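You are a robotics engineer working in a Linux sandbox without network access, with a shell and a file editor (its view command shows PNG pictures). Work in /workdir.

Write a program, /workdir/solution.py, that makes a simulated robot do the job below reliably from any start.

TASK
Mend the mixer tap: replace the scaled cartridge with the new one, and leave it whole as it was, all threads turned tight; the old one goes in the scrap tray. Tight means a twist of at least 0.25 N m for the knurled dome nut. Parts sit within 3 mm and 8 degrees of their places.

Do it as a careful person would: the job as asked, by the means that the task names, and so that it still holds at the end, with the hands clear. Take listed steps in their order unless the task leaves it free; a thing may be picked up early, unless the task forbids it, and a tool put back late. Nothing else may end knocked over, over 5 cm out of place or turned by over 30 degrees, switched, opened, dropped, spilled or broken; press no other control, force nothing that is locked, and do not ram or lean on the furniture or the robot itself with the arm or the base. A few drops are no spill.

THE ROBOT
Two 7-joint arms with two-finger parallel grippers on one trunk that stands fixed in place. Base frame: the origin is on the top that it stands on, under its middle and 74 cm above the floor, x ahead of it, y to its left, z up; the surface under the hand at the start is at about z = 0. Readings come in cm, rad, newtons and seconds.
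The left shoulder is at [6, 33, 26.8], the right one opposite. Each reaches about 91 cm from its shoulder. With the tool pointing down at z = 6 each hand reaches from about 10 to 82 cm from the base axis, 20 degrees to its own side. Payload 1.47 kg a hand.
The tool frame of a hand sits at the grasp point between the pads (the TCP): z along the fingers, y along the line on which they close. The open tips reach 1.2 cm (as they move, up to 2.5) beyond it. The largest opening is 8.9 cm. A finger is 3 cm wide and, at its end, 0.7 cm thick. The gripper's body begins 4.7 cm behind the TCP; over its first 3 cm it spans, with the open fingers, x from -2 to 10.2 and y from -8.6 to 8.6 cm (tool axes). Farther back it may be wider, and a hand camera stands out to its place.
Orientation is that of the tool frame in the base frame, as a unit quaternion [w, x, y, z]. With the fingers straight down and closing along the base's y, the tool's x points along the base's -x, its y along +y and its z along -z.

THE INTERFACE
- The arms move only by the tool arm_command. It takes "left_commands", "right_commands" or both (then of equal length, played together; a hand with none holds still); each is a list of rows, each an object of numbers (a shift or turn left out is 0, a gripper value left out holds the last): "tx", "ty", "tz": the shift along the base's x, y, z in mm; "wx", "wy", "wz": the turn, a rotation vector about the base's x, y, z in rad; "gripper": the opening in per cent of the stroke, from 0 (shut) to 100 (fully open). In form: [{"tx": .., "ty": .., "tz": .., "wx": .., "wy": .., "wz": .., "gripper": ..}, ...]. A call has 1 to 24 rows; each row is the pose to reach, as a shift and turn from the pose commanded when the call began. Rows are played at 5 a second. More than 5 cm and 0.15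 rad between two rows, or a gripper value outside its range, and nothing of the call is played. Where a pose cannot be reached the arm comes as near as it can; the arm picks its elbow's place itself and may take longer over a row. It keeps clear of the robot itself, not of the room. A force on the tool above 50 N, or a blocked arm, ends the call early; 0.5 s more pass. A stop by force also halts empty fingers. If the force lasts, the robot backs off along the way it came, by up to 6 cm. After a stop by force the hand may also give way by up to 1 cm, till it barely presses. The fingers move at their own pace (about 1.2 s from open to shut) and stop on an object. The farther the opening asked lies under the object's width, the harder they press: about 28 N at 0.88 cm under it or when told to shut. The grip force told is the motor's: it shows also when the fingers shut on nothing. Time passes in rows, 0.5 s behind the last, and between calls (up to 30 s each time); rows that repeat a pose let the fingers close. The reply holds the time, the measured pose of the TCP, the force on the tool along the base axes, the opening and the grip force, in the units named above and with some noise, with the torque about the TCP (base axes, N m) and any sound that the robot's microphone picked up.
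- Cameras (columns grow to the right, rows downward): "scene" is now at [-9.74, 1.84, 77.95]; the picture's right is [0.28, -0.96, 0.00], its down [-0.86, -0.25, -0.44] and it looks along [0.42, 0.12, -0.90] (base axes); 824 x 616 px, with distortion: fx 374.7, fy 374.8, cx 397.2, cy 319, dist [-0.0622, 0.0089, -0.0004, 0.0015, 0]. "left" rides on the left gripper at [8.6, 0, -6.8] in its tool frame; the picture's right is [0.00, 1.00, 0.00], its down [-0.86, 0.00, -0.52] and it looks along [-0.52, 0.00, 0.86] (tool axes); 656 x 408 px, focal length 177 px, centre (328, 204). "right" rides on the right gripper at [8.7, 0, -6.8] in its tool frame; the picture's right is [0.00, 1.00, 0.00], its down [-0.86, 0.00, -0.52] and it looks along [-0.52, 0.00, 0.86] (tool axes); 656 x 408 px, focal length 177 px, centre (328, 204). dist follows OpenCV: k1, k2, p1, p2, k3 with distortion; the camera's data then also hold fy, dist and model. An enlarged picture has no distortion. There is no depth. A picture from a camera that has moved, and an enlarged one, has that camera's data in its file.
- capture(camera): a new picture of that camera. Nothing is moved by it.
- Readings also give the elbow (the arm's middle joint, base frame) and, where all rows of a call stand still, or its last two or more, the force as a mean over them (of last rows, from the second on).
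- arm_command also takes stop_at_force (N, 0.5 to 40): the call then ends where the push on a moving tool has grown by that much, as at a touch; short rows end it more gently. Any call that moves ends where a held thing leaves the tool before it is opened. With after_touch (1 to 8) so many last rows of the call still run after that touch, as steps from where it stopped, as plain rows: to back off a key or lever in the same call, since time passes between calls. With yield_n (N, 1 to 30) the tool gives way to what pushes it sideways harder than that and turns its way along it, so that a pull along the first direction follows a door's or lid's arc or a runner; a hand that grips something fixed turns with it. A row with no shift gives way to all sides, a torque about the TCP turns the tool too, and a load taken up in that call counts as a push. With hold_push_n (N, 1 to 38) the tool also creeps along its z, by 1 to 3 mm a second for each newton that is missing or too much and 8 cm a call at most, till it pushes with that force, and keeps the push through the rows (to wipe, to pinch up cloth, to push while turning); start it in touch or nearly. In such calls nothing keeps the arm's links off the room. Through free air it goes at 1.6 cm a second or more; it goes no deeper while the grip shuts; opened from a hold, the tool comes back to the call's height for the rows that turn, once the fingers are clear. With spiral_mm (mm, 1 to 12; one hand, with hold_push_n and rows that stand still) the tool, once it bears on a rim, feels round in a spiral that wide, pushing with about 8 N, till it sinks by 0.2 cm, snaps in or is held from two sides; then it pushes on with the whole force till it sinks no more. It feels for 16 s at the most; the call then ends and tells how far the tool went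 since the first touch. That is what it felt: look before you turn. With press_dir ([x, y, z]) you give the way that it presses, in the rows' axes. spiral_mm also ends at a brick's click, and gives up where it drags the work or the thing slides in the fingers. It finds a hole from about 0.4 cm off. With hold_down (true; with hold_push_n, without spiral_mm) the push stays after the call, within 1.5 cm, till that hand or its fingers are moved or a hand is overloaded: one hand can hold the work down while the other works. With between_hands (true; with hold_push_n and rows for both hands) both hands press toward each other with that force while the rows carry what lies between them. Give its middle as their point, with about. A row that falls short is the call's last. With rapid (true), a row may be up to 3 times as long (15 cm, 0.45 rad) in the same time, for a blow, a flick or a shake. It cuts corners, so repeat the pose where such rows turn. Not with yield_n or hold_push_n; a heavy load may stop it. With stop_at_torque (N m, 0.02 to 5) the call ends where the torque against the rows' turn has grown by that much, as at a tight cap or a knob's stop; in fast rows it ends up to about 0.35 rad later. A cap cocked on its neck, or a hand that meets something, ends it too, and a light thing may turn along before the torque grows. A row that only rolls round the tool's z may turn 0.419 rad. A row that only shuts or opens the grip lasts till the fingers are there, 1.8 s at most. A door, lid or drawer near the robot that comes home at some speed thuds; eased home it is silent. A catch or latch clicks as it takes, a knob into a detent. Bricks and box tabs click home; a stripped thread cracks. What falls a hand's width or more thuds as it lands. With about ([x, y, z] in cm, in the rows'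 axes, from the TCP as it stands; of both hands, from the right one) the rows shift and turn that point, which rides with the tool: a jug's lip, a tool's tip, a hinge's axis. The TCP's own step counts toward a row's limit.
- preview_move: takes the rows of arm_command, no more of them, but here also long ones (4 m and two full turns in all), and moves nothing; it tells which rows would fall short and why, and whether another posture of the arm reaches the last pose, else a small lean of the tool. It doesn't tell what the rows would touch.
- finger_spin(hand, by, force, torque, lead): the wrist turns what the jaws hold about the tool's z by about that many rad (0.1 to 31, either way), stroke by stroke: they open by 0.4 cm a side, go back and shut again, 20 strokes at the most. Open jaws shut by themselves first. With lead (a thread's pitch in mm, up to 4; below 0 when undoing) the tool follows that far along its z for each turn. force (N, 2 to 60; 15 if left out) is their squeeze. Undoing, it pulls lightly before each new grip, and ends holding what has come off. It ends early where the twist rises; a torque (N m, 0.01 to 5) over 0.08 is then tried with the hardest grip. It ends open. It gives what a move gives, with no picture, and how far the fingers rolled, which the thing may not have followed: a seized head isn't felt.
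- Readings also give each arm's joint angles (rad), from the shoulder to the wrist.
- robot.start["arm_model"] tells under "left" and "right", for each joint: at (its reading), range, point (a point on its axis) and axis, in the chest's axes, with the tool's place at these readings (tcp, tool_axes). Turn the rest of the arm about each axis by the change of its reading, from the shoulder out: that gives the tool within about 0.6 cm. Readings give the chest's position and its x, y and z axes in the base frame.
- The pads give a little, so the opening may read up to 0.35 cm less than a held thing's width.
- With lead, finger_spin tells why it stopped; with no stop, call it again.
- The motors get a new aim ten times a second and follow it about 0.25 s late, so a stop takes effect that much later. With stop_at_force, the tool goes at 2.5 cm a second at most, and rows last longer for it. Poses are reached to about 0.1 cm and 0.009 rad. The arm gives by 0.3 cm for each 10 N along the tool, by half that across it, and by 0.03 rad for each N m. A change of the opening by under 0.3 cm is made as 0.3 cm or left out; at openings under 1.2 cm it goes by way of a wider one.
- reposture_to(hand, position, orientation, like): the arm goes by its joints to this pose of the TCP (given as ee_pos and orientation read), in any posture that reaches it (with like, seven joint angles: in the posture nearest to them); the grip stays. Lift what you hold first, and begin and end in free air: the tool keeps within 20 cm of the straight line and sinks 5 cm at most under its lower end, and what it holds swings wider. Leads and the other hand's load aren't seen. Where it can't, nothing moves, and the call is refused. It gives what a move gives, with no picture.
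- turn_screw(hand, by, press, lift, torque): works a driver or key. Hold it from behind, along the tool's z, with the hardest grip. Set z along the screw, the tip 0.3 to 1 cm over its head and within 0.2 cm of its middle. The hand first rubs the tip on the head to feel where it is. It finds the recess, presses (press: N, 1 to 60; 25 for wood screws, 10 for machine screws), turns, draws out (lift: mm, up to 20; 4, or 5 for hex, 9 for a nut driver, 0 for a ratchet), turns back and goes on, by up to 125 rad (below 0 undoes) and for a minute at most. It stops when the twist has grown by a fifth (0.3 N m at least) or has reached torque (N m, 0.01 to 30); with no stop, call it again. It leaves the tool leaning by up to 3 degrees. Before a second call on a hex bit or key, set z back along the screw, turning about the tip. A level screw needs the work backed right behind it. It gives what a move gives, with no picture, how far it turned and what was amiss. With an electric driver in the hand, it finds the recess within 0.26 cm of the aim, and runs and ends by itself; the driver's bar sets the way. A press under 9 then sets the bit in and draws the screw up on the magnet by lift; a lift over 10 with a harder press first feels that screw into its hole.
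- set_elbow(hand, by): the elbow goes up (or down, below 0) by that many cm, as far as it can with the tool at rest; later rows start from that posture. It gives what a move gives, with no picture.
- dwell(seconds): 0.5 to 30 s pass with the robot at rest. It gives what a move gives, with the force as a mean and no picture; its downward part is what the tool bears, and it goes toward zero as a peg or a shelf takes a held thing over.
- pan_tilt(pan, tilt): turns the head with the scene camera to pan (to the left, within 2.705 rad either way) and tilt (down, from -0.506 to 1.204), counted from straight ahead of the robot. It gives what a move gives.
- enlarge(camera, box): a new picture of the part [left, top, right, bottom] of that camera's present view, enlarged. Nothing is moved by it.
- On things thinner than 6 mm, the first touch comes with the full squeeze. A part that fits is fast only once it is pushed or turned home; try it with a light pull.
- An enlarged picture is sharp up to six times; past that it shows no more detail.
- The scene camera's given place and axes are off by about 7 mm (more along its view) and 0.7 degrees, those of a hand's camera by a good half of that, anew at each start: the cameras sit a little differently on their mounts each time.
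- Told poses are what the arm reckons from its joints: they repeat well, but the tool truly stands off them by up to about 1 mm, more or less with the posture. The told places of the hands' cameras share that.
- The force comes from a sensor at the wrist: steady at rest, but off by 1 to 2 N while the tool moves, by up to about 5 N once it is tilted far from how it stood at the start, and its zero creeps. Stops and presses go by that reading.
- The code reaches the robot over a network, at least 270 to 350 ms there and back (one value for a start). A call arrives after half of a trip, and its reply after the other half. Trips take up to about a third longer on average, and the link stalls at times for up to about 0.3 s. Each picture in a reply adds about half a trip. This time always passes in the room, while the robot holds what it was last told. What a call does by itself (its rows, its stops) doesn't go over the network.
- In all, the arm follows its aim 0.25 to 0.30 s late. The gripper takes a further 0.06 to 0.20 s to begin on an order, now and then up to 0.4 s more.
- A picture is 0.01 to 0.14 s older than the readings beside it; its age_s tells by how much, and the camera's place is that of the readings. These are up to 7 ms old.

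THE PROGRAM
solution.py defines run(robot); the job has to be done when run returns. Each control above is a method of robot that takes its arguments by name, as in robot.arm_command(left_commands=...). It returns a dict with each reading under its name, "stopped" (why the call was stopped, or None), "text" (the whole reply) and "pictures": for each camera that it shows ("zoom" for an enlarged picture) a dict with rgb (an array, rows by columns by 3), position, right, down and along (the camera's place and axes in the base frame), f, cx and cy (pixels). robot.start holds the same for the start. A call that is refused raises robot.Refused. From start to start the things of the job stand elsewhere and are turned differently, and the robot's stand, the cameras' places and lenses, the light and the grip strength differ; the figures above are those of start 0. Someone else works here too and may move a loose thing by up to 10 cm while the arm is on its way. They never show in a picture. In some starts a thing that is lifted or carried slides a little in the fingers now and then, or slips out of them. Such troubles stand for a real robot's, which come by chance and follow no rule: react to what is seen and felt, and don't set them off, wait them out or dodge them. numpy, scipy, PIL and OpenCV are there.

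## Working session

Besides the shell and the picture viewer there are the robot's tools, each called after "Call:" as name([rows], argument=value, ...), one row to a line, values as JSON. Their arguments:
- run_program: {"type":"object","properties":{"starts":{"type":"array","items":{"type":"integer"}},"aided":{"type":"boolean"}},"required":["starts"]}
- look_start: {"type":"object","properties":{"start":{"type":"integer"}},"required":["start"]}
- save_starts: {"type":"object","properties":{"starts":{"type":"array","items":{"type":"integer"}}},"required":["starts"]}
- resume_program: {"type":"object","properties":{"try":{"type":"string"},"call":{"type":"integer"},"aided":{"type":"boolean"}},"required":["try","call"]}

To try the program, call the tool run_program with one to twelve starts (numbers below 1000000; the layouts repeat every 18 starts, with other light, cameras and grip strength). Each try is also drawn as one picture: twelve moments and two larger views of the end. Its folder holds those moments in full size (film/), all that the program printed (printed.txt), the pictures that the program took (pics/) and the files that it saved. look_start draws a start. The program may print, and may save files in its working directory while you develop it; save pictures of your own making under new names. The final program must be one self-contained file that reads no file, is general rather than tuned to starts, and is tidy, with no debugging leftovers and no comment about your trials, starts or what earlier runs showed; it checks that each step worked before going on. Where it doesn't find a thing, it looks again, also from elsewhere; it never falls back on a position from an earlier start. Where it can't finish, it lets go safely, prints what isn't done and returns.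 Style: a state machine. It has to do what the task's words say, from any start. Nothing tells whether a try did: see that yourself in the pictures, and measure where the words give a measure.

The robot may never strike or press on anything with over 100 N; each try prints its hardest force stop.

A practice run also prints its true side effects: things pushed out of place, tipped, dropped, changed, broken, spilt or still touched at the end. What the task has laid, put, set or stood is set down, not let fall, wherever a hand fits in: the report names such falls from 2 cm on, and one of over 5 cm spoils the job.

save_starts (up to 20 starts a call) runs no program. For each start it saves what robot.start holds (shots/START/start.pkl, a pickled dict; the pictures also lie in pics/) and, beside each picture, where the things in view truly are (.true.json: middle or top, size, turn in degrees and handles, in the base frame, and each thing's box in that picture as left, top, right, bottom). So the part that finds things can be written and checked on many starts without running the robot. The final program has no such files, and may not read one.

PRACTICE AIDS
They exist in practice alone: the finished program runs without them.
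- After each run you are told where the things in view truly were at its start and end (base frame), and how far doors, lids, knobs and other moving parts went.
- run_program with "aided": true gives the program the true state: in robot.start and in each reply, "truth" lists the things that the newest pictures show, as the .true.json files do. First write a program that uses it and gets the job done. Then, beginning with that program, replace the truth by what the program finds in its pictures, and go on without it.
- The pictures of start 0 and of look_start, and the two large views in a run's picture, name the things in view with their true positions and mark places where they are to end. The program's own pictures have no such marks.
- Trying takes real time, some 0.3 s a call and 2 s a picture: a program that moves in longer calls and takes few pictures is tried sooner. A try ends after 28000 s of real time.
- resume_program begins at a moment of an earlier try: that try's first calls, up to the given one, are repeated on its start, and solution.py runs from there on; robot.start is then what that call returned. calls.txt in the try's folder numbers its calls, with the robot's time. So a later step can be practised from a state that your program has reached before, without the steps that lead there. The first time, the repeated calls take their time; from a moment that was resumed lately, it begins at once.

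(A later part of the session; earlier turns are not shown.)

```bash
cd /workdir; cat src/f_eyes.py; cat src/h_job.py
```

```text
# ---------------------------------------------------------------- seeing

CAMERAS = ("scene", "left", "right")
SEARCH_STEP = {"leaflet": 2.0, "whole": 1.0, "tray": 1.0}
MISTAKEN_TURNS = {"old": range(30, 180, 30), "new": range(30, 180, 30), "tray": [90]}
CREDIBLE, CERTAIN = 0.45, 0.7


class Sighting(NamedTuple):
    merit: float
    pose: np.ndarray


class Eyes:
    """Takes pictures and measures the things in them."""

    def __init__(self, link, room):
        self.link, self.room = link, room
        self.arms = {arm.side: arm for arm in room.arms}
        self.first = dict(link.pictures)
        self.mounts = {side: inverse(arm.pose) @ camera_pose(self.first[side]) for side, arm in self.arms.items()}
        self.corrections = dict.fromkeys(CAMERAS, np.eye(4))
        self.calibrated = set()

    def wide(self, camera):
        if camera not in self.link.pictures:
            self.link.pictures[camera] = self.link.call("capture", camera=camera)["pictures"][camera]
        return View(self.link.pictures[camera], self.corrections[camera])

    def foreseen(self, side, tool):
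        """The geometry of a hand camera's view with the tool at a pose."""
        return View(self.first[side], self.corrections[side], tool @ self.mounts[side])

    def close_up(self, camera, points, margin):
        """An enlarged view of some points with a margin round them."""
        view = self.wide(camera) if camera == "scene" else self.foreseen(camera, self.arms[camera].pose)
        pixels = np.clip(view.project(points), 0, view.size)
        spans = np.ptp(pixels, axis=0) / 2 + margin * view.scale(points.mean(0))
        half = view.size * np.clip((spans / view.size).max(), 1 / 12, 0.5)
        if half[0] > 0.4 * view.size[0]:
            return self.wide(camera)
        centre = np.clip((pixels.max(0) + pixels.min(0)) / 2, half, view.size - half)
        reply = self.link.call("enlarge", camera=camera, box=np.r_[centre - half, centre + half].tolist())
        return View(reply["pictures"]["zoom"], self.corrections[camera])

    def examine(self, name, camera, guess):
        """What a close-up shows of a thing near a guess."""
        view = self.close_up(camera, carry(guess, SHAPES[name].corners), 2.0)
        sight = self.on_the_tap if name in PARTS and self.room.over_tap(guess) else self.on_the_table
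        merit, pose = sight(name, view, guess)
        alike = [pose @ turn(z=angle) for angle in ALIKE_TURNS.get(name, [0])]
        return Sighting(merit, min(alike, key=lambda each: apart(each, guess)[1]))

    def on_the_table(self, name, view, guess):
        shape, step, hidden = SHAPES[name], SEARCH_STEP.get(name, 0.5), self.room.hider(name)
        search = Search(view, shape, hidden)

        def merit(fit):
            return fit.support * search.tint(fit.pose)[0]

        offsets = step * np.arange(-4, 5)
        places = self.room.ground(carry(guess, shape.middle) + grid(offsets, offsets, [0]), name)
        starts = [pose for _, pose in search.best_in(RESTS[name], places, step)]
        level = (0.8 * step, 0.8 * step, 0.2 if name in ("whole", "leaflet") else 0.06, 0.01, 0.01, 0.1)
        fit = best_fit(shape, view, starts, [level], hidden, lambda each: merit(each) * each.count ** 0.25)
        starts = [fit.pose @ turn(z=np.radians(angle)) for angle in (0, *MISTAKEN_TURNS.get(name, ()))]
        fit = best_fit(shape, view, starts, [level] + [(0.4, 0.4, 0.3, 0.15, 0.15, 0.1)] * (name in PARTS), hidden, merit)
        return Sighting(merit(fit), fit.pose)

    def on_the_tap(self, name, view, guess):
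        def merit(fit):
            return fit.support ** 2 * min(1.0, fit.count / 50)

        slack = 0.02 if view.scale(place_of(guess)) > 20 else 0.5
        turns = {"lever": (0, -25, 25), "nut": [0]}.get(name, (0, 45, 90, 135))
        starts = [self.room.seat(name) @ standing(0, 0, height, np.radians(angle))
                  for height in np.arange(0, 3.1, 0.75) for angle in turns]
        spreads = [(slack, slack, 0.35, 0, 0, 0.15), (0.2, 0.2, 0.2, 0.05, 0.05, 0.1), (0.4, 0.4, 0.4, 0.2, 0.2, 0.1)]
        fit = best_fit(SHAPES[name], view, starts, spreads, self.room.hider(name), merit)
        return Sighting(merit(fit), fit.pose)

    def seek(self, name, near, duds):
        """The best sighting of a thing in the present views of all cameras, but not at some poses that were duds.

        Near is where the thing was last, or None.
        """
        def new(pose, others):
            return all(np.linalg.norm(np.ptp([carry(each, SHAPES[name].middle) for each in (pose, other)], axis=0)) > 3
                       for other in others)

        step, guesses = SEARCH_STEP.get(name, 0.5), []
        places = self.room.ground(self.room.mat.places(step), name)
        places = places[np.all([np.linalg.norm(places - arm.foot[0, :3], axis=1) > 8 for arm in self.room.arms], axis=0)]
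        if name in PARTS and near is not None and self.room.over_tap(near, 8):
            guesses += [(-2.0, (side, self.room.seat(name))) for side in self.calibrated]
        for camera in CAMERAS:
            search = Search(self.wide(camera), SHAPES[name], self.room.hider(name))
            trust = 0.1 * (camera in self.calibrated) - 0.05 * (camera == "scene")
            guesses += [(-score - trust, (camera, pose))
                        for score, pose in search.guesses(RESTS[name], places, step, 5) if score > 0.25]
        best, examined = Sighting(0.0, np.eye(4)), {camera: list(duds) for camera in CAMERAS}
        for camera, pose in itertools.islice((each for each in cheapest(guesses) if new(each[1], examined[each[0]])), 4):
            best = max(best, self.examine(name, camera, pose), key=lambda sighting: sighting.merit)
            examined[camera].append(pose)
            if best.merit > CERTAIN:
                break
        return best

    def has_sight_of(self, arm, name):
        """Whether nothing stands between a hand's camera and a thing."""
        points = carry(self.room.poses[name], SHAPES[name].points)
        return self.room.hider(name)(self.foreseen(arm.side, arm.pose), points).mean() < 0.4

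    def shows_mat(self, side, points):
        """Whether a hand's camera sees the mat at those of some points that it can see."""
        view = self.wide(side)
        pixels = view.project(points)
        seen = view.shows(pixels) & ~self.room.hider()(view, points)
        return (view.sample(view.colours["green"], pixels)[seen] < 0.5).sum() < 0.12 * len(points)

    def measure_load(self, arm):
        """Measures how a part lies between the fingers; tells whether that could be seen."""
        name = arm.held
        view = self.close_up(arm.side, carry(arm.load_pose, SHAPES[name].corners), 1.5)
        tool = view.told @ inverse(self.mounts[arm.side])
        twist = 0.03 if name == "lever" else 0.0
        spreads = [(0.04, 0.02, 0.3, 0, 0.005, twist), (0.25, 0.04, 0.25, 0.01, 0.08, twist),
                   (0.5, 0.04, 0.5, 0.02, 0.25, twist)]
        fit = best_fit(SHAPES[name], view, [tool @ inverse(arm.hold.tool)], spreads, self.room.hider(name),
                       lambda fit: fit.support, tool @ shift(z=1.3))
        if fit.support > CREDIBLE:
            arm.hold = arm.hold._replace(tool=inverse(fit.pose) @ tool)
        return fit.support > CREDIBLE

    def calibrate(self, side, shape, shots):
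        """Finds the error of a camera's mount from some (view, hider) of the tap, and gives the tap's pose."""
        first = standing(*self.room.poses["tap"][:2, 3], 0, yaw_of(self.room.poses["tap"]))
        poses = [Fit(shape, view, first, (1.0, 1.0, 0.5, 0.01, 0.01, 0.04), hidden).pose for view, hidden in shots]
        errors, spread = np.zeros(10), np.array([0.4, 0.4, 0.4, 0.01, 0.01, 0.01, 2.0, 2.0, 0.03, 0.1])

        def misses(trial):
            for trace in traces:
                trace.view.correct(shift(*trial[:3]) @ turn(*trial[3:6]))
            return np.concatenate([(trace.offsets(first @ standing(*trial[6:])) - targets) * weights * 4 / trace.noise
                                   for trace, (targets, weights) in zip(traces, matches)] + [trial / spread])

        for slack in (0.1, 0.08, 0.04):
            traces = [Trace(view, shape, pose, hidden, 4 * slack) for (view, hidden), pose in zip(shots, poses)]
            matches = [trace.nearest(np.zeros(len(trace.points)), slack) for trace in traces]
            errors = least_squares(misses, errors, x_scale=spread, loss="soft_l1").x
            misses(errors)
            poses = [first @ standing(*errors[6:])] * len(shots)
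        if ramp(np.concatenate([weights for _, weights in matches]), 0.2, 0.5).mean() < 0.55:
            raise Setback("the views of the tap do not agree")
        self.corrections[side] = shift(*errors[:3]) @ turn(*errors[3:6])
        self.calibrated.add(side)
        return poses[0]


# ---------------------------------------------------------------- the job

MOST_VISITS = 7
STEPS = {"survey": "finding the things", "measure_tap": "measuring the tap", "remove_lever": "taking the lever off",
         "remove_nut": "undoing the dome nut", "scrap_old": "putting the scaled cartridge in the tray",
         "fit_cartridge": "fitting the new cartridge", "fit_nut": "setting the dome nut on",
         "tighten_nut": "tightening the dome nut", "fit_lever": "setting the lever on",
         "latch_lever": "pressing the lever home", "inspect": "the last look"}


class Job:
    """A state machine: each state is a method that does one step, checks it and names the next state."""

    def __init__(self, robot):
        self.link = Link(robot)
        self.room = Room([Arm(self.link, side) for side in ("right", "left")])
        self.eyes = Eyes(self.link, self.room)
        self.hands = Hands(self.link, self.room, self.eyes)
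        self.mended = False

    @property
    def arm(self):
        return self.hands.main

    def run(self):
        state, visits, shaken = "survey", Counter(), False
        while state != "done" and visits[state] < MOST_VISITS:
            visits[state] += 1
            try:
                if shaken:
                    self.take_stock()
                state, shaken = getattr(self, state)(), False
            except Setback as setback:
                print(f"Setback in {STEPS[state]}: {setback}.")
                shaken = True
            except Impasse as impasse:
                print(f"Giving up in {STEPS[state]}: {impasse}.")
                break
        self.withdraw()
        if state == "done":
            print("The tap is mended.")
        else:
            print("Not done:", "; ".join(list(STEPS.values())[list(STEPS).index(state):]))

    def empty(self, arm):
        """Lets go of a part where it sits on the tap, else sets it down on the mat."""
        pose = arm.load_pose
        if self.room.over_tap(pose) and pose[2, 3] < SEAT_HEIGHT[arm.held] + 0.8:
            self.hands.release(arm)
        else:
            self.hands.lift(arm)
            self.hands.park(arm)

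    def take_stock(self):
        """After a setback: empties the hands and finds the things that have gone."""
        for arm in self.room.arms:
            self.hands.back_away(arm)
            if arm.held:
                self.empty(arm)
        for name in (*PARTS, "tray") if "tap" in self.room.poses else ():
            if name not in self.room.poses:
                self.hands.find(name)

    def withdraw(self):
        """Leaves both hands empty and clear of the things."""
        for arm in self.room.arms:
            try:
                if arm.held:
                    self.empty(arm)
            except (Setback, Impasse):
                if arm.held:
                    arm.line(shift(z=-arm.aim[2, 3]) @ arm.aim, 0.5, stop_at_force=4)
                    arm.held = None
                    arm.grip(arm.opening + SPARE_OPENING)
            if arm.aim[2, 3] < 30:
                arm.line(shift(z=30 - arm.aim[2, 3]) @ arm.aim, stop_at_force=10)

    def fetch_to_fit(self, name):
        """Takes a part in a grip with which it can be fitted, holds it over the tap and lowers it till it touches."""
        def rate(grip):
            return next(self.room.seatings(self.arm, name, grip), [None])[0] if grip.square else None

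        self.hands.fetch(name, rate)
        rim = CLEAR_HEIGHT[name] - SEAT_HEIGHT[name]
        seats = (seat for _, seat in self.room.seatings(self.arm, name, self.arm.hold))
        seat = self.hands.bring_over(self.arm, seats, rim + 1.5)
        return self.hands.lower(self.arm, seat, rim + 0.6)

    def take_nut_to_turn(self):
        """Grips the nut on the tap where the hand has room to roll both ways."""
        def rate(grip):
            tools = [self.room.poses["nut"] @ grip.tool @ turn(z=roll) for roll in (-0.8, -0.4, 0.4, 0.8)]
            return sum(3 for tool in tools if self.room.strain(self.arm, tool, grip.width + 1.1, ["nut"]) is None)

        if not self.hands.take(self.arm, "nut", lambda grip: rate(grip) if grip.square else None):
            raise Setback("the dome nut is out of reach")

    def height_left(self, name):
        return self.arm.load_pose[2, 3] - SEAT_HEIGHT[name]

    def feel_for_hole(self):
        stopped = self.arm.play([self.arm.aim] * 3, hold_push_n=8, spiral_mm=3)
        self.hands.check(self.arm, stopped if "left the tool" in (stopped or "") else None)

    def let_go_and_look(self, name):
        self.hands.release(self.arm)
        self.hands.find(name, self.arm)

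    def sits(self, name, up):
        return self.room.on_tap(name) and self.room.misfit(name).within(up)

    # the states

    def survey(self):
        room = self.room
        for camera in CAMERAS:
            room.mat.add(self.eyes.wide(camera))
        for name in ("leaflet", "whole", "tray", "new"):
            if name not in room.poses:
                self.hands.find(name)
        room.set_tap(room.poses.pop("whole"))
        return "measure_tap"

    def measure_tap(self):
        room = self.room
        work = [place_of(room.poses[name]) for name in ("tap", "tap", "tap", "tray", "new")]
        self.hands.main, idle = sorted(room.arms, key=lambda arm: sum(
            max(0, 25 - reach, reach - 58) + 0.01 * abs(reach - 40) for reach, _ in map(arm.polar, work)))
        self.hands.retire(idle, work)
        room.set_tap(self.hands.calibrate(self.arm, "whole"))
        self.hands.look_at("leaflet", 34)
        return "remove_lever"

    def remove_lever(self):
        if self.room.on_tap("lever"):
            self.hands.fetch("lever", lambda grip: 0.0 if grip.square else 10.0)
            self.hands.park(self.arm)
        return "remove_nut"

    def remove_nut(self):
        if self.room.on_tap("nut"):
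            self.take_nut_to_turn()
            if not Strokes(self.hands, 1).undo():
                self.let_go_and_look("nut")
                raise Setback("the dome nut is still on its thread")
            self.hands.lift(self.arm)
            self.hands.park(self.arm)
        return "scrap_old"

    def scrap_old(self):
        room, arm = self.room, self.arm

        def placings(grip):
            pose = level_stance("old", room.poses["old"] if "old" in room.poses else arm.load_pose)
            return room.placings(arm, "old", grip, pose, room.tray_spots(), 0.5)

        if not room.in_tray("old"):
            self.hands.fetch("old", lambda grip: next(placings(grip), [None])[0])
            for _ in range(3):
                tray = room.poses["tray"]
                pose = self.hands.bring_over(arm, (each for _, each in placings(arm.hold)), 7.5)
                sighting = self.eyes.examine("tray", arm.side, tray)
                if sighting.merit < CREDIBLE:
                    room.last_seen["tray"] = room.poses.pop("tray")
                    raise Setback("the scrap tray is not where it was")
                room.poses["tray"] = sighting.pose
                if apart(tray, sighting.pose)[0] < 0.5:
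                    break
            self.hands.set_down(arm, pose)
            if not room.in_tray("old"):
                raise Setback("the scaled cartridge is not in the tray")
        return "inspect" if self.mended else "fit_cartridge"

    def fit_cartridge(self):
        if not self.sits("new", 0.2):
            if self.fetch_to_fit("new") > 2.6:
                self.feel_for_hole()
            if self.height_left("new") > 2.6:
                raise Setback("the new cartridge does not find the bore")
            self.hands.press(self.arm, lambda push: push > 25 and self.height_left("new") < 0.15)
            self.let_go_and_look("new")
            if not self.sits("new", 0.2):
                raise Setback("the new cartridge is not down in its seat")
        return "fit_nut"

    def fit_nut(self):
        if not self.sits("nut", 0.8):
            if self.fetch_to_fit("nut") > 0.85:
                self.feel_for_hole()
            self.let_go_and_look("nut")
            if not self.sits("nut", 0.8):
                raise Setback("the dome nut does not sit square on its thread")
        return "tighten_nut"

    def tighten_nut(self):
        room = self.room
        room.poses["nut"] = shift(z=room.misfit("nut").up) @ room.seat("nut")
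        self.take_nut_to_turn()
        twist = Strokes(self.hands, -1).tighten()
        self.let_go_and_look("nut")
        if twist < ENOUGH_TWIST or not self.sits("nut", 0.35):
            print("The dome nut did not run down tight; it is taken off again.")
            return "remove_nut"
        print(f"The dome nut withstands {twist:.2f} N m.")
        return "fit_lever"

    def fit_lever(self):
        if not self.sits("lever", 0.6):
            if self.fetch_to_fit("lever") > 1.0:
                self.feel_for_hole()
            self.let_go_and_look("lever")
            if not self.sits("lever", 0.6):
                raise Setback("the lever does not sit on the stem")
        return "latch_lever"

    def latch_lever(self):
        room, arm = self.room, self.arm
        top = room.seat("lever") @ shift(z=2.56 + tip_reach(0))
        tools = cheapest((strain if strain is None else strain + abs(np.sin(yaw)), tool)
                         for yaw in np.radians(range(0, 360, 30)) for tool in [top @ turn(z=yaw) @ DOWN]
                         for strain in [room.strain(arm, tool, 0, ["lever"])])
        if not self.hands.travel_to_any(arm, [shift(z=2.5) @ tool for tool in tools]):
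            raise Setback("the lever is out of reach")
        arm.grip(0)
        self.link.sounds.clear()
        if self.hands.feel(arm, shift(z=-3.0) @ arm.aim, 3):
            self.hands.press(arm, lambda push: self.link.heard("snap"))
        self.hands.move(arm, shift(z=2.5) @ arm.aim)
        arm.grip(STROKE)
        self.hands.find("lever", arm)
        if not (self.link.heard("snap") or self.lever_holds()) or not self.sits("lever", 0.2):
            return "fit_lever"
        self.mended = True
        return "inspect"

    def lever_holds(self):
        """Tries the lever with a light pull."""
        if not self.hands.take(self.arm, "lever", lambda grip: 0.0 if grip.square else None):
            raise Setback("the lever is out of reach")
        start, zero = self.arm.aim, self.arm.force_at_rest()
        for rise in np.arange(0.04, 0.3, 0.04):
            self.arm.play([shift(z=rise) @ start] * 3)
            pull = zero[2] - self.arm.force[2]
            if pull > 3.5:
                break
        self.hands.feel(self.arm, start, 8, step=0.1)
        self.let_go_and_look("lever")
        return pull > 3.5 and not self.link.heard("pop")

    def inspect(self):
        self.hands.look_at("old", 22)
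        sighting = self.eyes.examine("tray", self.arm.side, self.room.poses["tray"])
        if sighting.merit > CREDIBLE:
            self.room.poses["tray"] = sighting.pose
        return "done" if self.room.in_tray("old") else "scrap_old"


def run(robot):
    Job(robot).run()
```

```bash
cd /workdir; cat src/g_hands.py
```

```text
# ---------------------------------------------------------------- handling

TRIES = 12
MOST_PUSH = 40.0
GIVE = 0.013


class Hands:
    """What the arms can do: go about, look for things, take parts, set them down and press them."""

    def __init__(self, link, room, eyes):
        self.link, self.room, self.eyes = link, room, eyes
        self.main, self.missed = room.arms[0], []

    # going about

    def check(self, arm, stopped=None):
        """Raises a setback where the load has gone or a move met something."""
        if arm.held and (arm.opening < arm.hold.width - 0.55 or "left the tool" in (stopped or "")):
            name = arm.held
            self.link.call("dwell", seconds=2.0)
            if arm.opening < 0.4:
                self.room.last_seen[name], arm.held, arm.hold = arm.load_pose, None, None
                raise Setback(f"the {NAMES[name]} slipped out of the fingers")
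            arm.hold = arm.hold._replace(width=arm.opening, square=False)
            raise Setback(f"the {NAMES[name]} shifted in the fingers")
        if stopped:
            raise Setback(f"a move was stopped: {stopped}")

    def move(self, arm, goal, step=3.0, **options):
        self.check(arm, arm.line(goal, step, **options))

    def feel(self, arm, goal, force, step=0.3):
        """Moves slowly toward a pose; tells whether something was met on the way."""
        stopped = arm.line(goal, step, stop_at_force=force)
        met = "as much as was asked" in (stopped or "")
        self.check(arm, None if met else stopped)
        return met

    def settle(self, arm, joints=None):
        gap = self.room.gap(moved_balls(arm.aim, arm.end_balls(arm.opening)))
        arm.settle(np.clip(gap / 2, 0.15, 1.5), joints)
        self.check(arm)

    def travel(self, arm, goal, opening=None, then=()):
        """Takes a hand to a pose, if there is a clear way and it can then go on to some more poses."""
        legs = self.room.path(arm, goal, max(arm.opening, opening or 0))
        if legs is None or not arm.can_follow([*legs[0], *legs[1], *then], opening):
            return False
        for leg in legs:
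            self.check(arm, arm.play(leg, opening))
            self.settle(arm)
        if apart(arm.pose, goal)[0] > 0.5:
            raise Setback("the arm fell short of its goal")
        return True

    def travel_to_any(self, arm, goals, opening=None):
        return any(self.travel(arm, goal, opening) for goal in itertools.islice(goals, TRIES))

    def back_away(self, arm):
        """Shifts or rolls a hand that the robot will not raise, toward where it has more room."""
        balls, guard = arm.end_balls(arm.opening), guard_balls(arm.opening)
        for _ in range(4):
            if arm.aim[2, 3] > 30 or arm.can_follow([shift(z=8) @ arm.aim]):
                return
            tools = [shift(*step) @ arm.aim for step in circle(1.5, count=8)]
            tools += [arm.aim @ turn(z=roll) for roll in (-0.4, 0.4)]
            tools = [tool for tool in tools if self.room.gap(moved_balls(tool, balls)) > 0] + [arm.aim]
            arm.line(max(tools, key=lambda tool: self.room.robot_gap(
                arm, moved_balls(tool, balls), moved_balls(tool, guard))), 0.5, stop_at_force=5)

    def retire(self, arm, places):
        """Takes an arm up and out of the way of work at some places."""
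        for tool, joints in self.room.retreats(arm, places)[:TRIES]:
            if self.travel(arm, tool, STROKE):
                self.settle(arm, joints)
                return

    # looking

    def go_look(self, arm, points, rolls, stand):
        """Brings a hand's camera to where it sees some points, at one of some rolls and near a stand from them."""
        centre, hidden = points.mean(0) * [1, 1, 0], self.room.hider(without=arm)
        options = []
        for (rank, roll), change in itertools.product(enumerate(rolls), grid((0, -6, 6, 14), (0, -6, 6), (0, 4, 9))):
            tool = standing(*centre, arm.polar(centre)[1] + roll) @ shift(*stand + change) @ DOWN
            strain = self.room.strain(arm, tool, STROKE)
            if strain is not None and self.room.gap(moved_balls(tool, hand_balls(STROKE))) > 3:
                view = self.eyes.foreseen(arm.side, tool)
                seen = view.shows(view.project(points), 15) & ~hidden(view, points)
                options.append((strain + 8 * (1 - seen.mean()) + 0.2 * rank + 0.15 * np.linalg.norm(change), tool))
        return self.travel_to_any(arm, cheapest(options), STROKE)

    def outlooks(self, near):
        """Moves the cameras to one outlook after another, at first round a pose if there is one."""
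        yield
        height = 28 if {"tap", "leaflet"} <= self.room.poses.keys() else 36
        other = self.room.other(self.main)
        areas = [] if near is None else [(self.main, place_of(near))]
        areas += [(arm, arm.shoulder + circle(32, count=6)[i]) for i in (0, 1, -1) for arm in (self.main, other)]
        for arm, centre in areas:
            self.link.call("pan_tilt", pan=float(np.arctan2(centre[1], centre[0] + 10)), tilt=1.1)
            for roll in (0.0, 2.0, -2.0):
                points = self.room.ground(centre + np.r_[circle(8, count=8), circle(16, count=8)], "tap")
                if self.go_look(arm, points + [0, 0, 1.5], roll + np.array([0, 0.4, -0.4]), np.array([10, 0, height])):
                    if height > 30:
                        self.room.mat.add(self.eyes.wide(arm.side))
                    yield
            if arm is other:
                self.retire(arm, [self.main.shoulder + [25, 0, 0], [25, 0, 0]])

    def inspect(self, name, pose, height):
        """What the working hand's camera shows of a thing near a pose, from a good place at some height."""
        self.room.poses[name], points = pose, carry(pose, SHAPES[name].points[::4])
        try:
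            self.go_look(self.main, points, np.radians([0, 45, -45, 90, -90, 135, -135]), np.array([6, 0, height]))
        finally:
            self.room.last_seen[name] = self.room.poses.pop(name)
        return self.eyes.examine(name, self.main.side, pose)

    def search(self, name, near):
        """Looks for a thing everywhere and from many places; a calibrated camera has to confirm what the others see."""
        duds = []
        for count, _ in enumerate(self.outlooks(near)):
            sighting = self.eyes.seek(name, near, duds)
            if self.main.side in self.eyes.calibrated and sighting.merit > 0.8 * CREDIBLE:
                closer = self.inspect(name, sighting.pose, 22)
                if closer.merit > CREDIBLE:
                    return closer.pose
                if sighting.merit > CERTAIN:
                    return sighting.pose
                duds.append(sighting.pose)
            elif sighting.merit > max(CREDIBLE, 0.6 - 0.05 * count):
                return sighting.pose
        raise Impasse(f"the {NAMES[name]} is nowhere to be seen")

    def find(self, name, arm=None):
        """Measures a thing with an arm's camera where it should be, or else searches for it."""
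        room = self.room
        expected = room.last_seen[name] = room.poses.pop(name, room.last_seen.get(name))
        sighting = self.eyes.examine(name, arm.side, expected) if arm else Sighting(0.0, expected)
        room.poses[name] = sighting.pose if sighting.merit > CREDIBLE else self.search(name, expected)

    def look_at(self, name, height):
        """Takes the working hand to a good view of a thing, and measures it anew."""
        expected = self.room.poses[name]
        sighting = self.inspect(name, expected, height)
        self.room.poses[name] = sighting.pose if sighting.merit > CREDIBLE else self.search(name, expected)

    def calibrate(self, arm, name):
        """Looks at the tap from all round with an arm's camera to learn how that is mounted; gives the tap's pose."""
        tap, shots = self.room.poses["tap"], []
        points = carry(tap, SHAPES[name].points[::3])
        for roll, stand in ((-1.9, (-2, 4, 23)), (-0.6, (5, -4, 25)), (0.6, (-2, -4, 23)), (1.9, (5, 4, 25))):
            if self.go_look(arm, points, roll + np.array([0, 0.3, -0.3, 0.6, -0.6]), np.array(stand)):
                hidden = self.room.hider(*("tap", *PARTS) if name == "whole" else ["tap"])
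                for area in (circle(8, 1.0), circle(3, SHAPES[name].corners[:, 2].max() - 1.5)):
                    shots.append((self.eyes.close_up(arm.side, carry(tap, area), 1.5), hidden))
        if len(shots) < 4:
            raise Setback("the tap cannot be seen from enough sides")
        return self.eyes.calibrate(arm.side, SHAPES[name], shots)

    # taking

    def take(self, arm, name, rate):
        """Grips a part in the way that rates best, after a last look at it; tells whether there was a way."""
        for attempt in range(5):
            expected = self.room.poses[name]
            grips = (grip for grip in self.room.grips(arm, name, rate) if grip.square or self.untried(expected @ grip.tool))
            for grip in itertools.islice(grips, TRIES):
                tool = expected @ grip.tool
                if self.travel(arm, tool @ shift(z=-HOVER), grip.width + SPARE_OPENING, then=[tool]):
                    break
            else:
                return False
            seated = self.room.on_tap(name) and self.room.misfit(name).aside < 1e-6
            if not seated and (attempt == 0 or self.eyes.has_sight_of(arm, name)):
                self.find(name, arm)
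            distance, angle = apart(tool, self.room.poses[name] @ grip.tool)
            if distance < 0.6 and angle < 0.15 and apart(arm.aim, tool)[0] < HOVER + 1:
                self.close_on(arm, name, grip)
                return True
        raise Setback(f"the {NAMES[name]} is not where it was seen")

    def untried(self, tool):
        return all(distance > 1.0 or angle > 0.3 for distance, angle in (apart(tool, each) for each in self.missed))

    def close_on(self, arm, name, grip):
        tool = self.room.poses[name] @ grip.tool
        self.move(arm, tool @ shift(z=-HOVER))
        met = self.feel(arm, tool, 6, step=1.0) and apart(arm.pose, tool)[0] > 0.25
        if not met:
            arm.grip(0)
        self.room.last_seen[name] = self.room.poses.pop(name)
        if met or not -0.4 < arm.opening - grip.width < (0.4 if grip.square else 0.6):
            self.missed.append(tool)
            arm.grip(grip.width + SPARE_OPENING)
            self.move(arm, tool @ shift(z=-HOVER))
            raise Setback(f"the fingers missed the {NAMES[name]}")
        arm.held, arm.hold = name, grip

    def lift(self, arm):
        """Raises the load, gently while it is on the tap."""
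        name, pose = arm.held, arm.load_pose
        rise = CLEAR_HEIGHT[name] + 0.5 - pose[2, 3] if self.room.over_tap(pose) else 0.0
        if rise > 0 and self.feel(arm, shift(z=rise) @ arm.aim, 10 if name == "nut" else MOST_PUSH):
            raise Setback(f"the {NAMES[name]} does not come off")
        self.move(arm, shift(z=1.0 if rise > 0 else 2.5) @ arm.aim, 1.0)

    # setting down

    def bring_over(self, arm, poses, height):
        """Carries the load to some height over the first of some poses that can be reached, and gives that pose."""
        for pose in itertools.islice(poses, TRIES):
            tool = pose @ arm.hold.tool
            if self.travel(arm, shift(z=height) @ tool, then=[tool]):
                return pose
        raise Setback(f"there is no way to bring the {NAMES[arm.held]} to its place")

    def lower(self, arm, pose, free):
        """Lowers the load to a pose till it touches, by feel from some height on; gives the height that is left."""
        self.eyes.measure_load(arm)
        tool = pose @ arm.hold.tool
        self.move(arm, shift(z=max(free, arm.aim[2, 3] - tool[2, 3])) @ tool)
        self.move(arm, shift(z=free) @ tool)
        self.feel(arm, shift(z=-1.0) @ tool, 4)
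        return arm.pose[2, 3] - tool[2, 3]

    def release(self, arm):
        """Opens the fingers and draws the hand back."""
        name, opening = arm.held, arm.opening + SPARE_OPENING
        self.room.poses[name], arm.held, arm.hold = arm.load_pose, None, None
        arm.grip(opening)
        self.move(arm, arm.aim @ shift(z=-HOVER), 1.5)

    def set_down(self, arm, pose):
        name = arm.held
        if self.lower(arm, pose, 1.2) > 0.8:
            raise Setback(f"something is in the way of the {NAMES[name]}")
        self.release(arm)
        self.find(name, arm)

    def park(self, arm):
        """Stands the load, as upright as its grip allows, on a bare place where the working hand can take it."""
        name, grip = arm.held, arm.hold
        pose = stance(name, grip)
        pose = level_stance(name, arm.load_pose) if pose is None else pose
        spots = self.room.free_spots(self.main, name)
        for _ in range(4):
            placed = self.bring_over(arm, (each for _, each in self.room.placings(arm, name, grip, pose, spots, 2.5)), 7.5)
            under = carry(placed, SHAPES[name].corners[::3]) * [1, 1, 0]
            if self.eyes.shows_mat(arm.side, (under[:, None] + circle(1.5, count=4)).reshape(-1, 3)):
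                self.set_down(arm, placed)
                return
            spots = [spot for spot in spots if np.linalg.norm(spot[:2] - placed[:2, 3]) > 10]
        raise Setback(f"there is no bare place for the {NAMES[name]}")

    # getting a part into the right grip

    def fetch(self, name, rate):
        """Takes a part up in the working hand, after standing it elsewhere or otherwise as long as no grip rates."""
        for _ in range(6):
            if self.take(self.main, name, rate):
                self.lift(self.main)
                return
            self.rearrange(name)
        raise Setback(f"the {NAMES[name]} cannot be got into the right grip")

    def rearrange(self, name):
        def rate(grip):
            pose = stance(name, grip)
            return None if pose is None else 8 * tilt_of(pose) + 4 * carry(pose, SHAPES[name].middle)[2]

        if self.take(self.main, name, rate):
            self.lift(self.main)
            self.park(self.main)
            return
        other = self.room.other(self.main)
        places = [place_of(self.room.poses[each]) for each in ("tap", name)]
        self.retire(self.main, places)
        try:
            if other.side not in self.eyes.calibrated:
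                self.calibrate(other, "tap")
            if not self.take(other, name, rate):
                raise Setback(f"the {NAMES[name]} lies where no hand can take it")
            self.lift(other)
            self.park(other)
        finally:
            if not other.held:
                self.retire(other, [place_of(pose) for pose in self.room.poses.values()])

    # pressing

    def press(self, arm, enough):
        """Pushes down step by step, giving way sideways, till enough(push) holds or the push is as hard as is safe."""
        zero, felt = arm.force_at_rest(), np.zeros(3)
        for _ in range(30):
            if enough(felt[2]) or felt[2] > MOST_PUSH:
                break
            sink = np.clip(0.03 * (MOST_PUSH + 2 - felt[2]), 0.05, 0.25 if arm.held else 0.12)
            self.check(arm, arm.play([shift(*GIVE * felt[:2], -sink) @ arm.aim] * 3))
            felt = arm.force - zero
        self.check(arm, arm.play([arm.pose] * 3))


# ---------------------------------------------------------------- turning the nut

PITCH, THREAD_LENGTH = 0.15, 0.6
MOST_TURNING = 45.0
SNUG_TWIST, ENOUGH_TWIST, FULL_TWIST = 0.1, 0.32, 0.42


class Strokes:
    """Turns the nut in the working hand by rolls of the wrist, following its thread, with a new grip for each roll."""

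    def __init__(self, hands, way):
        self.hands, self.arm, self.way = hands, hands.main, way
        self.axis, self.opening, self.done, self.turned = self.arm.aim, self.arm.opening + 1.1, 0.0, 0.0
        self.first, self.last = -self.room_to_roll(-way), self.room_to_roll(way)

    def room_to_roll(self, way):
        arm, room, tools = self.arm, self.hands.room, []
        for roll in way * np.arange(0.2, 5.5, 0.2):
            tool = self.axis @ turn(z=-roll)
            if abs(arm.roll(self.axis) + roll) > 2.55 or room.strain(arm, tool, self.opening) is None:
                break
            tools.append(tool)
        while tools and not arm.can_follow(tools, self.opening):
            del tools[-2:]
        return 0.2 * len(tools)

    def pose(self, done, turned):
        """The tool's pose when a stroke has gone so far, and the nut has been turned by so much in all."""
        rise = min(THREAD_LENGTH, turned * PITCH / (2 * np.pi))
        return shift(z=self.way * rise) @ self.axis @ turn(z=-self.way * done)

    def roll(self, goal, step, **options):
        """Rolls the wrist to a place in the stroke, with the nut if it is held; tells whether the twist stopped it."""
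        if self.last - self.first < 0.55:
            raise Setback("the hand has no room to turn the dome nut")
        held, middle = bool(self.arm.held), (self.first + self.last) / 2
        gains = np.linspace(0, goal - self.done, 2 + int(abs(goal - self.done) / step))[1:]
        stopped = self.arm.play([self.pose(self.done + gain, self.turned + held * gain) for gain in gains], **options)
        done = middle + wrapped(self.way * (yaw_of(self.arm.aim) - yaw_of(self.axis)) - middle)
        self.done, self.turned = done, self.turned + held * (done - self.done)
        if stopped == "out of reach":
            self.first, self.last = (self.first, done - 0.25) if gains[0] > 0 else (done + 0.25, self.last)
            return self.roll(np.clip(done, self.first, self.last), step)
        twisted = "torque grew" in (stopped or "")
        self.hands.check(self.arm, None if twisted else stopped)
        return twisted

    def grip_anew(self):
        arm, room, grip = self.arm, self.hands.room, self.arm.hold
        room.poses["nut"], arm.held, arm.hold = arm.load_pose, None, None
        arm.grip(self.opening)
        self.roll(self.first, 0.4)
        arm.grip(0)
        room.last_seen["nut"], arm.held, arm.hold = room.poses.pop("nut"), "nut", grip

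    def undo(self):
        """Turns till a light pull, free of any side load, lifts the nut; tells whether it came to that."""
        arm = self.arm
        while self.turned < MOST_TURNING:
            self.roll(self.last, 0.4)
            self.hands.move(arm, shift(*GIVE * arm.force_at_rest()[:2]) @ arm.aim)
            if not self.hands.feel(arm, shift(z=1.0) @ arm.aim, 8, step=0.1):
                return True
            self.hands.move(arm, self.pose(self.done, self.turned))
            self.grip_anew()
        return False

    def tighten(self):
        """Runs the nut down, then turns on in small steps till it is tight; gives the twist that it withstood."""
        zero = np.median([self.twist_at(self.done) for _ in range(3)])
        while self.turned < MOST_TURNING:
            twisted = self.roll(self.last, 0.07, stop_at_torque=0.2)
            if self.done > self.last - 0.35:
                self.grip_anew()
            elif twisted:
                twists = []
                while len(twists) < 3 or (SNUG_TWIST < np.median(twists[-3:]) < FULL_TWIST and len(twists) < 11):
                    twists.append(self.twist_at(self.done + 0.03) - zero)
                if (twist := np.median(twists[-5:] if len(twists) == 11 else twists[-3:])) > ENOUGH_TWIST:
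                    return twist
        return 0.0

    def twist_at(self, goal):
        self.roll(goal, 0.1)
        return self.arm.reading("moment")[2]
```

```bash
cd /workdir; cat src/d_vision.py
```

```text
# ---------------------------------------------------------------- pictures

DIRECTIONS = 8


def ramp(values, zero, one):
    return np.clip((values - zero) / (one - zero), 0, 1)


def camera_pose(picture):
    pose = shift(*picture["position"])
    pose[:3, :3] = Rotation.from_matrix(np.c_[picture["right"], picture["down"], picture["along"]]).as_matrix()
    return pose


class View:
    """A picture with its camera."""

    def __init__(self, picture, correction=np.eye(4), told=None):
        self.rgb = picture["rgb"]
        self.told = camera_pose(picture) if told is None else told
        self.focal = np.array([picture["f"], picture.get("fy", picture["f"])], float)
        self.centre = np.array([picture["cx"], picture["cy"]]) - 0.5
        self.dist = np.array(picture.get("dist", np.zeros(5)), float)
        self.size = np.array(self.rgb.shape[1::-1])
        self.correct(correction)

    def correct(self, correction):
        """Moves the camera by what is known of the error of its mount."""
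        self.camera = self.told @ correction
        self.eye = place_of(self.camera)

    def project(self, points):
        local = (np.asarray(points, float) - self.eye) @ self.camera[:3, :3]
        flat = np.clip(local[..., :2] / np.maximum(local[..., 2:], 1e-3), -2.5, 2.5)
        square = flat[..., :1] ** 2 + flat[..., 1:] ** 2
        return self.centre + self.focal * flat * (1 + square * (self.dist[0] + square * self.dist[1]))

    def scale(self, point):
        """Pixels per cm at a point."""
        return self.focal[0] / max((point - self.eye) @ self.camera[:3, 2], 3.0)

    def shows(self, pixels, border=0):
        return ((pixels >= border) & (pixels <= self.size - 1 - border)).all(-1)

    def on_level(self, pixels, z):
        """Where the rays through some pixels meet a level plane."""
        seen = (np.asarray(pixels, float) - self.centre) / self.focal
        flat = seen
        for _ in range(5):
            square = (flat ** 2).sum(-1, keepdims=True)
            flat = seen / (1 + square * (self.dist[0] + square * self.dist[1]))
        rays = np.concatenate([flat, np.ones_like(flat[..., :1])], -1) @ self.camera[:3, :3].T
        return self.eye + rays * (z - self.eye[2]) / np.minimum(rays[..., 2:], -1e-3)

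    def sample(self, image, pixels):
        """Values of an image of this view's size at some pixels."""
        flat = np.asarray(pixels, np.float32).reshape(-1, 2)
        padded = np.r_[flat, np.zeros((-len(flat) % 512, 2), np.float32)].reshape(-1, 512, 2)
        values = cv2.remap(image, padded[..., 0], padded[..., 1], cv2.INTER_LINEAR, borderMode=cv2.BORDER_REPLICATE)
        return values.reshape((-1,) + image.shape[2:])[:len(flat)].reshape(np.shape(pixels)[:-1] + image.shape[2:])

    def normals(self, points, tangents):
        """The directions in the picture across some edges."""
        along = unit(self.project(points + 0.01 * tangents) - self.project(points))
        return along[:, ::-1] * [1, -1]

    @cached_property
    def colours(self):
        """How much each pixel has of each colour, with the green mat as the standard of light and tint."""
        red, green, blue = np.log(cv2.GaussianBlur(self.rgb, (0, 0), 0.8).astype(np.float32) + 6).transpose(2, 0, 1)
        leafy, warm = 2 * green - red - blue, red - blue
        mat = (leafy > 0.27) & (np.abs(warm) < 0.35)
        tint, level = (np.median(warm[mat]), np.median(green[mat])) if mat.mean() > 0.01 else (0.0, 4.6)
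        warm, light = warm - tint, green - level
        grassy = ramp(leafy, 0.16, 0.28) * ramp(np.abs(warm), 0.4, 0.25)
        ruddy = ramp(-leafy, 0.4, 0.7) * ramp(warm, 0.5, 0.8)
        navy = ramp(-warm, 0.08, 0.2) * ramp(-warm, 0.9, 0.7) * ramp(leafy, 0.25, 0.12) * ramp(light, 0.4, 0.1)
        ground = np.minimum(grassy + ruddy + navy, 1)
        return {"green": grassy, "red": ruddy, "navy": navy, "ground": ground, "bare": 1 - ground,
                "blue": ramp(-warm, 0.5, 0.8),
                "pale": ramp(np.abs(leafy), 0.22, 0.12) * ramp(np.abs(warm), 0.4, 0.25) * ramp(light, -0.3, 0.1),
                "dark": (1 - grassy) * ramp(light, 0.2, -0.2)}

    @cached_property
    def gradients(self):
        """The products of the picture's gradients, in units of a faint edge."""
        smooth = cv2.GaussianBlur(np.log(self.rgb.astype(np.float32) + 25), (0, 0), 1.0)
        across, down = cv2.Sobel(smooth, -1, 1, 0) / 8, cv2.Sobel(smooth, -1, 0, 1) / 8
        products = np.dstack([(across * across).sum(2), (across * down).sum(2), (down * down).sum(2)])
        return products / (0.02 + 2 * np.sqrt(np.median(products[..., 0] + products[..., 2]))) ** 2


def contrast(products, normals):
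    """How clear an edge across some normals is, from 0 to 1."""
    x, y = normals[..., 0], normals[..., 1]
    across = products[..., 0] * x * x + 2 * products[..., 1] * x * y + products[..., 2] * y * y
    along = products[..., 0] + products[..., 2] - across
    strength = np.maximum(np.sqrt(np.maximum(across, 0)) - 1.5 * np.sqrt(np.maximum(along, 0)), 0)
    return strength / (strength + 1)


def moved(pose, motion, frame):
    """A pose after a small shift and turn along the axes of a frame."""
    return frame @ shift(*motion[:3]) @ turn(*motion[3:]) @ inverse(frame) @ pose


class Trace:
    """The edges of a thing that a view should show, and what the picture has within some reach of them."""

    def __init__(self, view, shape, pose, hidden, reach):
        points, tangents = shape.edges(carry(inverse(pose), view.eye))
        placed = carry(pose, points)
        seen = view.shows(view.project(placed), 4) & ~hidden(view, placed)
        self.view, self.points = view, points[seen]
        self.pixels = view.project(placed[seen])
        self.normals = view.normals(placed[seen], tangents[seen] @ pose[:3, :3].T)
        self.scale = view.scale(carry(pose, shape.middle))
        self.noise = 2.0 + 0.03 * self.scale
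        self.half = int(np.clip(np.ceil(2 * reach * self.scale), 6, 240))
        self.ladder = 0.5 * np.arange(-self.half, self.half + 1)
        self.strength = np.zeros((0, len(self.ladder)))
        if seen.any():
            rungs = self.pixels[:, None] + self.ladder[:, None] * self.normals[:, None]
            self.strength = contrast(view.sample(view.gradients, rungs), self.normals[:, None])

    def offsets(self, pose):
        """How many pixels across themselves the edges move when the thing has another pose."""
        return ((self.view.project(carry(pose, self.points)) - self.pixels) * self.normals).sum(1)

    def agreement(self, offsets, slack):
        """The sum of the contrast met with each column of offsets."""
        width = max(1.0, 2 * slack * self.scale)
        near = ndimage.gaussian_filter1d(ndimage.maximum_filter1d(self.strength, 2 * int(width / 2) + 1), width / 2)
        rungs = np.clip(np.round(2 * offsets).astype(int) + self.half, 0, 2 * self.half)
        return np.take_along_axis(near, rungs, 1).sum(0)

    def nearest(self, offsets, slack):
        """The offsets and contrasts of the best edges near some offsets."""
        width = max(1.2, slack * self.scale)
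        crests = np.where(self.strength >= ndimage.maximum_filter1d(self.strength, 3), self.strength, 0)
        merit = crests * np.exp(-0.5 * ((self.ladder - offsets[:, None]) / width) ** 2)
        return self.ladder[merit.argmax(1)], merit.max(1)


class Fit:
    """The pose at which a shape's edges best match a view, and the share of them that is then met.

    The spread tells how far the first pose may be off, along and about the axes of a frame.
    """

    def __init__(self, shape, view, pose, spread, hidden, frame=None):
        frame = shift(*carry(pose, shape.middle)) if frame is None else frame
        spread = np.maximum(spread, 1e-4)
        prior, motion = np.diag(spread ** -2.0), np.zeros(6)
        draws = np.random.default_rng(0).normal(size=(6, 1500))
        reach = 2 * max(spread[:3].max(), spread[3:].max() * shape.radius, 0.05)
        while True:
            self.pose = moved(pose, motion, frame)
            trace = Trace(view, shape, self.pose, hidden, 1.5 * reach)
            self.count, self.support = len(trace.points), 0.0
            if self.count < 12:
                return
            if reach < 0.04:
                break
            rates = np.column_stack([trace.offsets(moved(pose, motion + step, frame)) / 1e-3
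                                     for step in 1e-3 * np.eye(6)])
            stiffness = rates.T @ rates / self.count / (trace.scale * reach / 2.5) ** 2
            steps = np.linalg.cholesky(np.linalg.inv(stiffness + prior)) @ draws
            merits = trace.agreement(rates @ steps, reach / 6) / self.count
            step = steps[:, np.argmax(merits - 0.002 * (((motion + steps.T) / spread) ** 2).sum(1))]
            for _ in range(2):
                targets, weights = trace.nearest(rates @ step, reach / 6)
                weighted = rates.T * (weights / trace.noise) ** 2
                step = np.linalg.solve(prior + weighted @ rates, weighted @ targets - prior @ motion)
            motion, reach = motion + step, reach / 2.5
        self.support = float(ramp(trace.nearest(np.zeros(self.count), 0.05)[1], 0.2, 0.5).mean())


def best_fit(shape, view, starts, spreads, hidden, merit, frame=None):
    """The best fit from some starts with the first spread, or with a wider one where that is clearly better."""
    best = max((Fit(shape, view, start, spreads[0], hidden, frame) for start in starts), key=merit)
    for spread in spreads[1:]:
        freer = Fit(shape, view, best.pose, spread, hidden, frame)
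        if merit(freer) > merit(best) + 0.06:
            best = freer
    return best


class Search:
    """Tries a shape at many places and turns in one view, by its colours and edges."""

    def __init__(self, view, shape, hidden):
        self.view, self.shape = view, shape
        columns, rows = np.meshgrid(*(np.arange(1.5, size, 4) for size in view.size))
        covered = hidden(view, view.on_level(np.c_[columns.ravel(), rows.ravel()], 1.5)).reshape(rows.shape)
        self.open = cv2.resize(1 - covered.astype(np.float32), tuple(view.size))
        self.open[[0, -1]] = self.open[:, [0, -1]] = 0
        self.colours = {colour: share * self.open for colour, share in view.colours.items()}
        angles = np.arange(DIRECTIONS) * np.pi / DIRECTIONS
        self.edges = np.float32([contrast(view.gradients, normal) for normal in np.c_[np.cos(angles), np.sin(angles)]])

    def guesses(self, rests, places, step, count):
        """The most likely poses on some places that lie a step apart, as (score, pose)."""
        view, shape = self.view, self.shape
        span, height = 0.5 * shape.radius, min(0.5 * shape.middle[2], 2.0)
        inside, outside = (view.sample(self.colours[shape.spots[0][0]], view.project(places[:, None] + probes))
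                           for probes in (grid(*[np.linspace(-span, span, 5)] * 2, [height]),
                                          circle(shape.radius + 1.5, height, 16)))
        votes = inside.mean(1) * (1 - outside.mean(1)) ** 4
        found = []
        while len(found) < count and votes.max(initial=0) > 0.03:
            distances = np.linalg.norm(places - places[votes.argmax()], axis=1)
            found.append(self.best_in(rests, places[distances < 0.6 * shape.radius + 1.0], step)[0])
            votes[distances < 0.6 * shape.radius + 0.5] = 0
        return found

    def best_in(self, rests, places, step):
        """The best (score, pose) on some close places for each way of lying, the best first."""
        centre = places.mean(0)
        scale = self.view.scale(centre + self.shape.middle * [0, 0, 1])
        width = 2 * int(np.clip(round(0.6 * step * scale), 1, 30)) + 1
        edges = np.array([cv2.dilate(each, np.ones((width, width), np.uint8)) * self.open for each in self.edges])
        found = []
        for rest in rests:
            pose, shifts = shift(*centre) @ rest, places - centre
            scores = self.outline(pose, shifts, edges) * self.tint(pose, shifts)
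            found.append((scores.max(), shift(*places[scores.argmax()]) @ rest))
        kinds = {}
        for score, pose in sorted(found, key=lambda guess: -guess[0]):
            kinds.setdefault(round(2 * tilt_of(pose)), (score, pose))
        return list(kinds.values())

    def mean(self, images, points, shifts, layers=0):
        """The mean of some images at some points, for each shift of them; it counts less where much is hidden."""
        columns, rows = np.clip(self.view.project(shifts[:, None] + points) + 0.5, 0, self.view.size - 1).astype(int).T
        return images[layers, rows, columns].sum(0) / np.maximum(self.open[rows, columns].sum(0), 0.6 * len(points))

    def outline(self, pose, shifts, edges):
        """How well some edge images agree with the shape at some shifts from a pose, from 0 to 1."""
        points, tangents = self.shape.edges(carry(inverse(pose), self.view.eye))
        if len(points) < 8:
            return np.zeros(len(shifts))
        chosen = np.linspace(0, len(points) - 1, min(len(points), 70)).astype(int)
        points = carry(pose, points[chosen])
        normals = self.view.normals(points, tangents[chosen] @ pose[:3, :3].T)
        layers = np.round(np.arctan2(normals[:, 1], normals[:, 0]) / np.pi * DIRECTIONS).astype(int) % DIRECTIONS
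        return self.mean(edges, points, shifts, layers[:, None])

    def tint(self, pose, shifts=np.zeros((1, 3))):
        """How well the colours agree with the shape at some shifts from a pose, from 0 to 1."""
        eye = carry(inverse(pose), self.view.eye)
        spots = [(colour, carry(pose, each)) for colour, each in self.shape.seen_spots(eye)]
        if not len(spots[0][1]):
            return np.zeros(len(shifts))
        if all(colour != "green" for colour, _ in spots):
            spots.append(("ground", self.around(pose)))
        shares = np.array([self.mean(self.colours[colour][None], each, shifts) for colour, each in spots if len(each)])
        return np.sqrt(shares.mean(0) * (0.2 + 0.8 * shares.min(0)))

    def around(self, pose):
        """Points on the ground that are seen just outside the shape."""
        pixels = self.view.project(carry(pose, self.shape.corners))
        outward = circle(1.0, count=14)[:, :2]
        rim = pixels[(pixels @ outward.T).argmax(0)] + 0.8 * self.view.scale(place_of(pose)) * outward
        return self.view.on_level(rim, 0.0)


class Mat:
    """A map of where the table's green mat has been seen."""

    CELL, LOW, HIGH = 0.5, np.array([-20.0, -95.0]), np.array([100.0, 95.0])

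    def __init__(self):
        xs, ys = (np.arange(low, high, self.CELL) for low, high in zip(self.LOW, self.HIGH))
        self.points = grid(xs, ys, [0]).reshape(len(xs), len(ys), 3)
        self.seen = np.zeros(self.points.shape[:2], bool)
        self.depth = np.zeros(self.seen.shape)
        bearings = np.radians(np.arange(-45, 46, 15))
        self.ahead = np.c_[np.cos(bearings), np.sin(bearings), 0 * bearings]
        self.limits = np.zeros(len(bearings))

    def add(self, view):
        pixels = view.project(self.points)
        green = (view.sample(view.colours["green"], pixels) > 0.9) & view.shows(pixels, 3)
        self.seen |= ndimage.binary_opening(green, iterations=4)
        labels, count = ndimage.label(self.seen)
        if count:
            table = labels == 1 + np.argmax(np.bincount(labels.ravel())[1:])
            self.limits = (self.points[table] @ self.ahead.T).max(0)
            hull = cv2.convexHull(np.argwhere(table)[:, ::-1].astype(np.int32))
            inside = cv2.fillConvexPoly(np.zeros(table.shape, np.uint8), hull, 1)
            self.depth = ndimage.distance_transform_edt(np.pad(inside, 1))[1:-1, 1:-1] * self.CELL

    def room_ahead(self, points):
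        """How far points lie before the mat's far edge, where a wall may stand."""
        return (self.limits - points @ self.ahead.T).min(1)

    def margin(self, points):
        """How far points lie inside the mat's edge."""
        cells = np.clip(np.round((points[..., :2] - self.LOW) / self.CELL), 0, np.array(self.depth.shape) - 1).astype(int)
        return self.depth[cells[..., 0], cells[..., 1]]

    def places(self, step, centre=(0, 0), radius=np.inf):
        """Points on the mat, a step apart."""
        every = max(1, round(step / self.CELL))
        points = self.points[::every, ::every][self.depth[::every, ::every] > 0]
        return points[np.linalg.norm(points[:, :2] - np.asarray(centre)[:2], axis=1) < radius]
```

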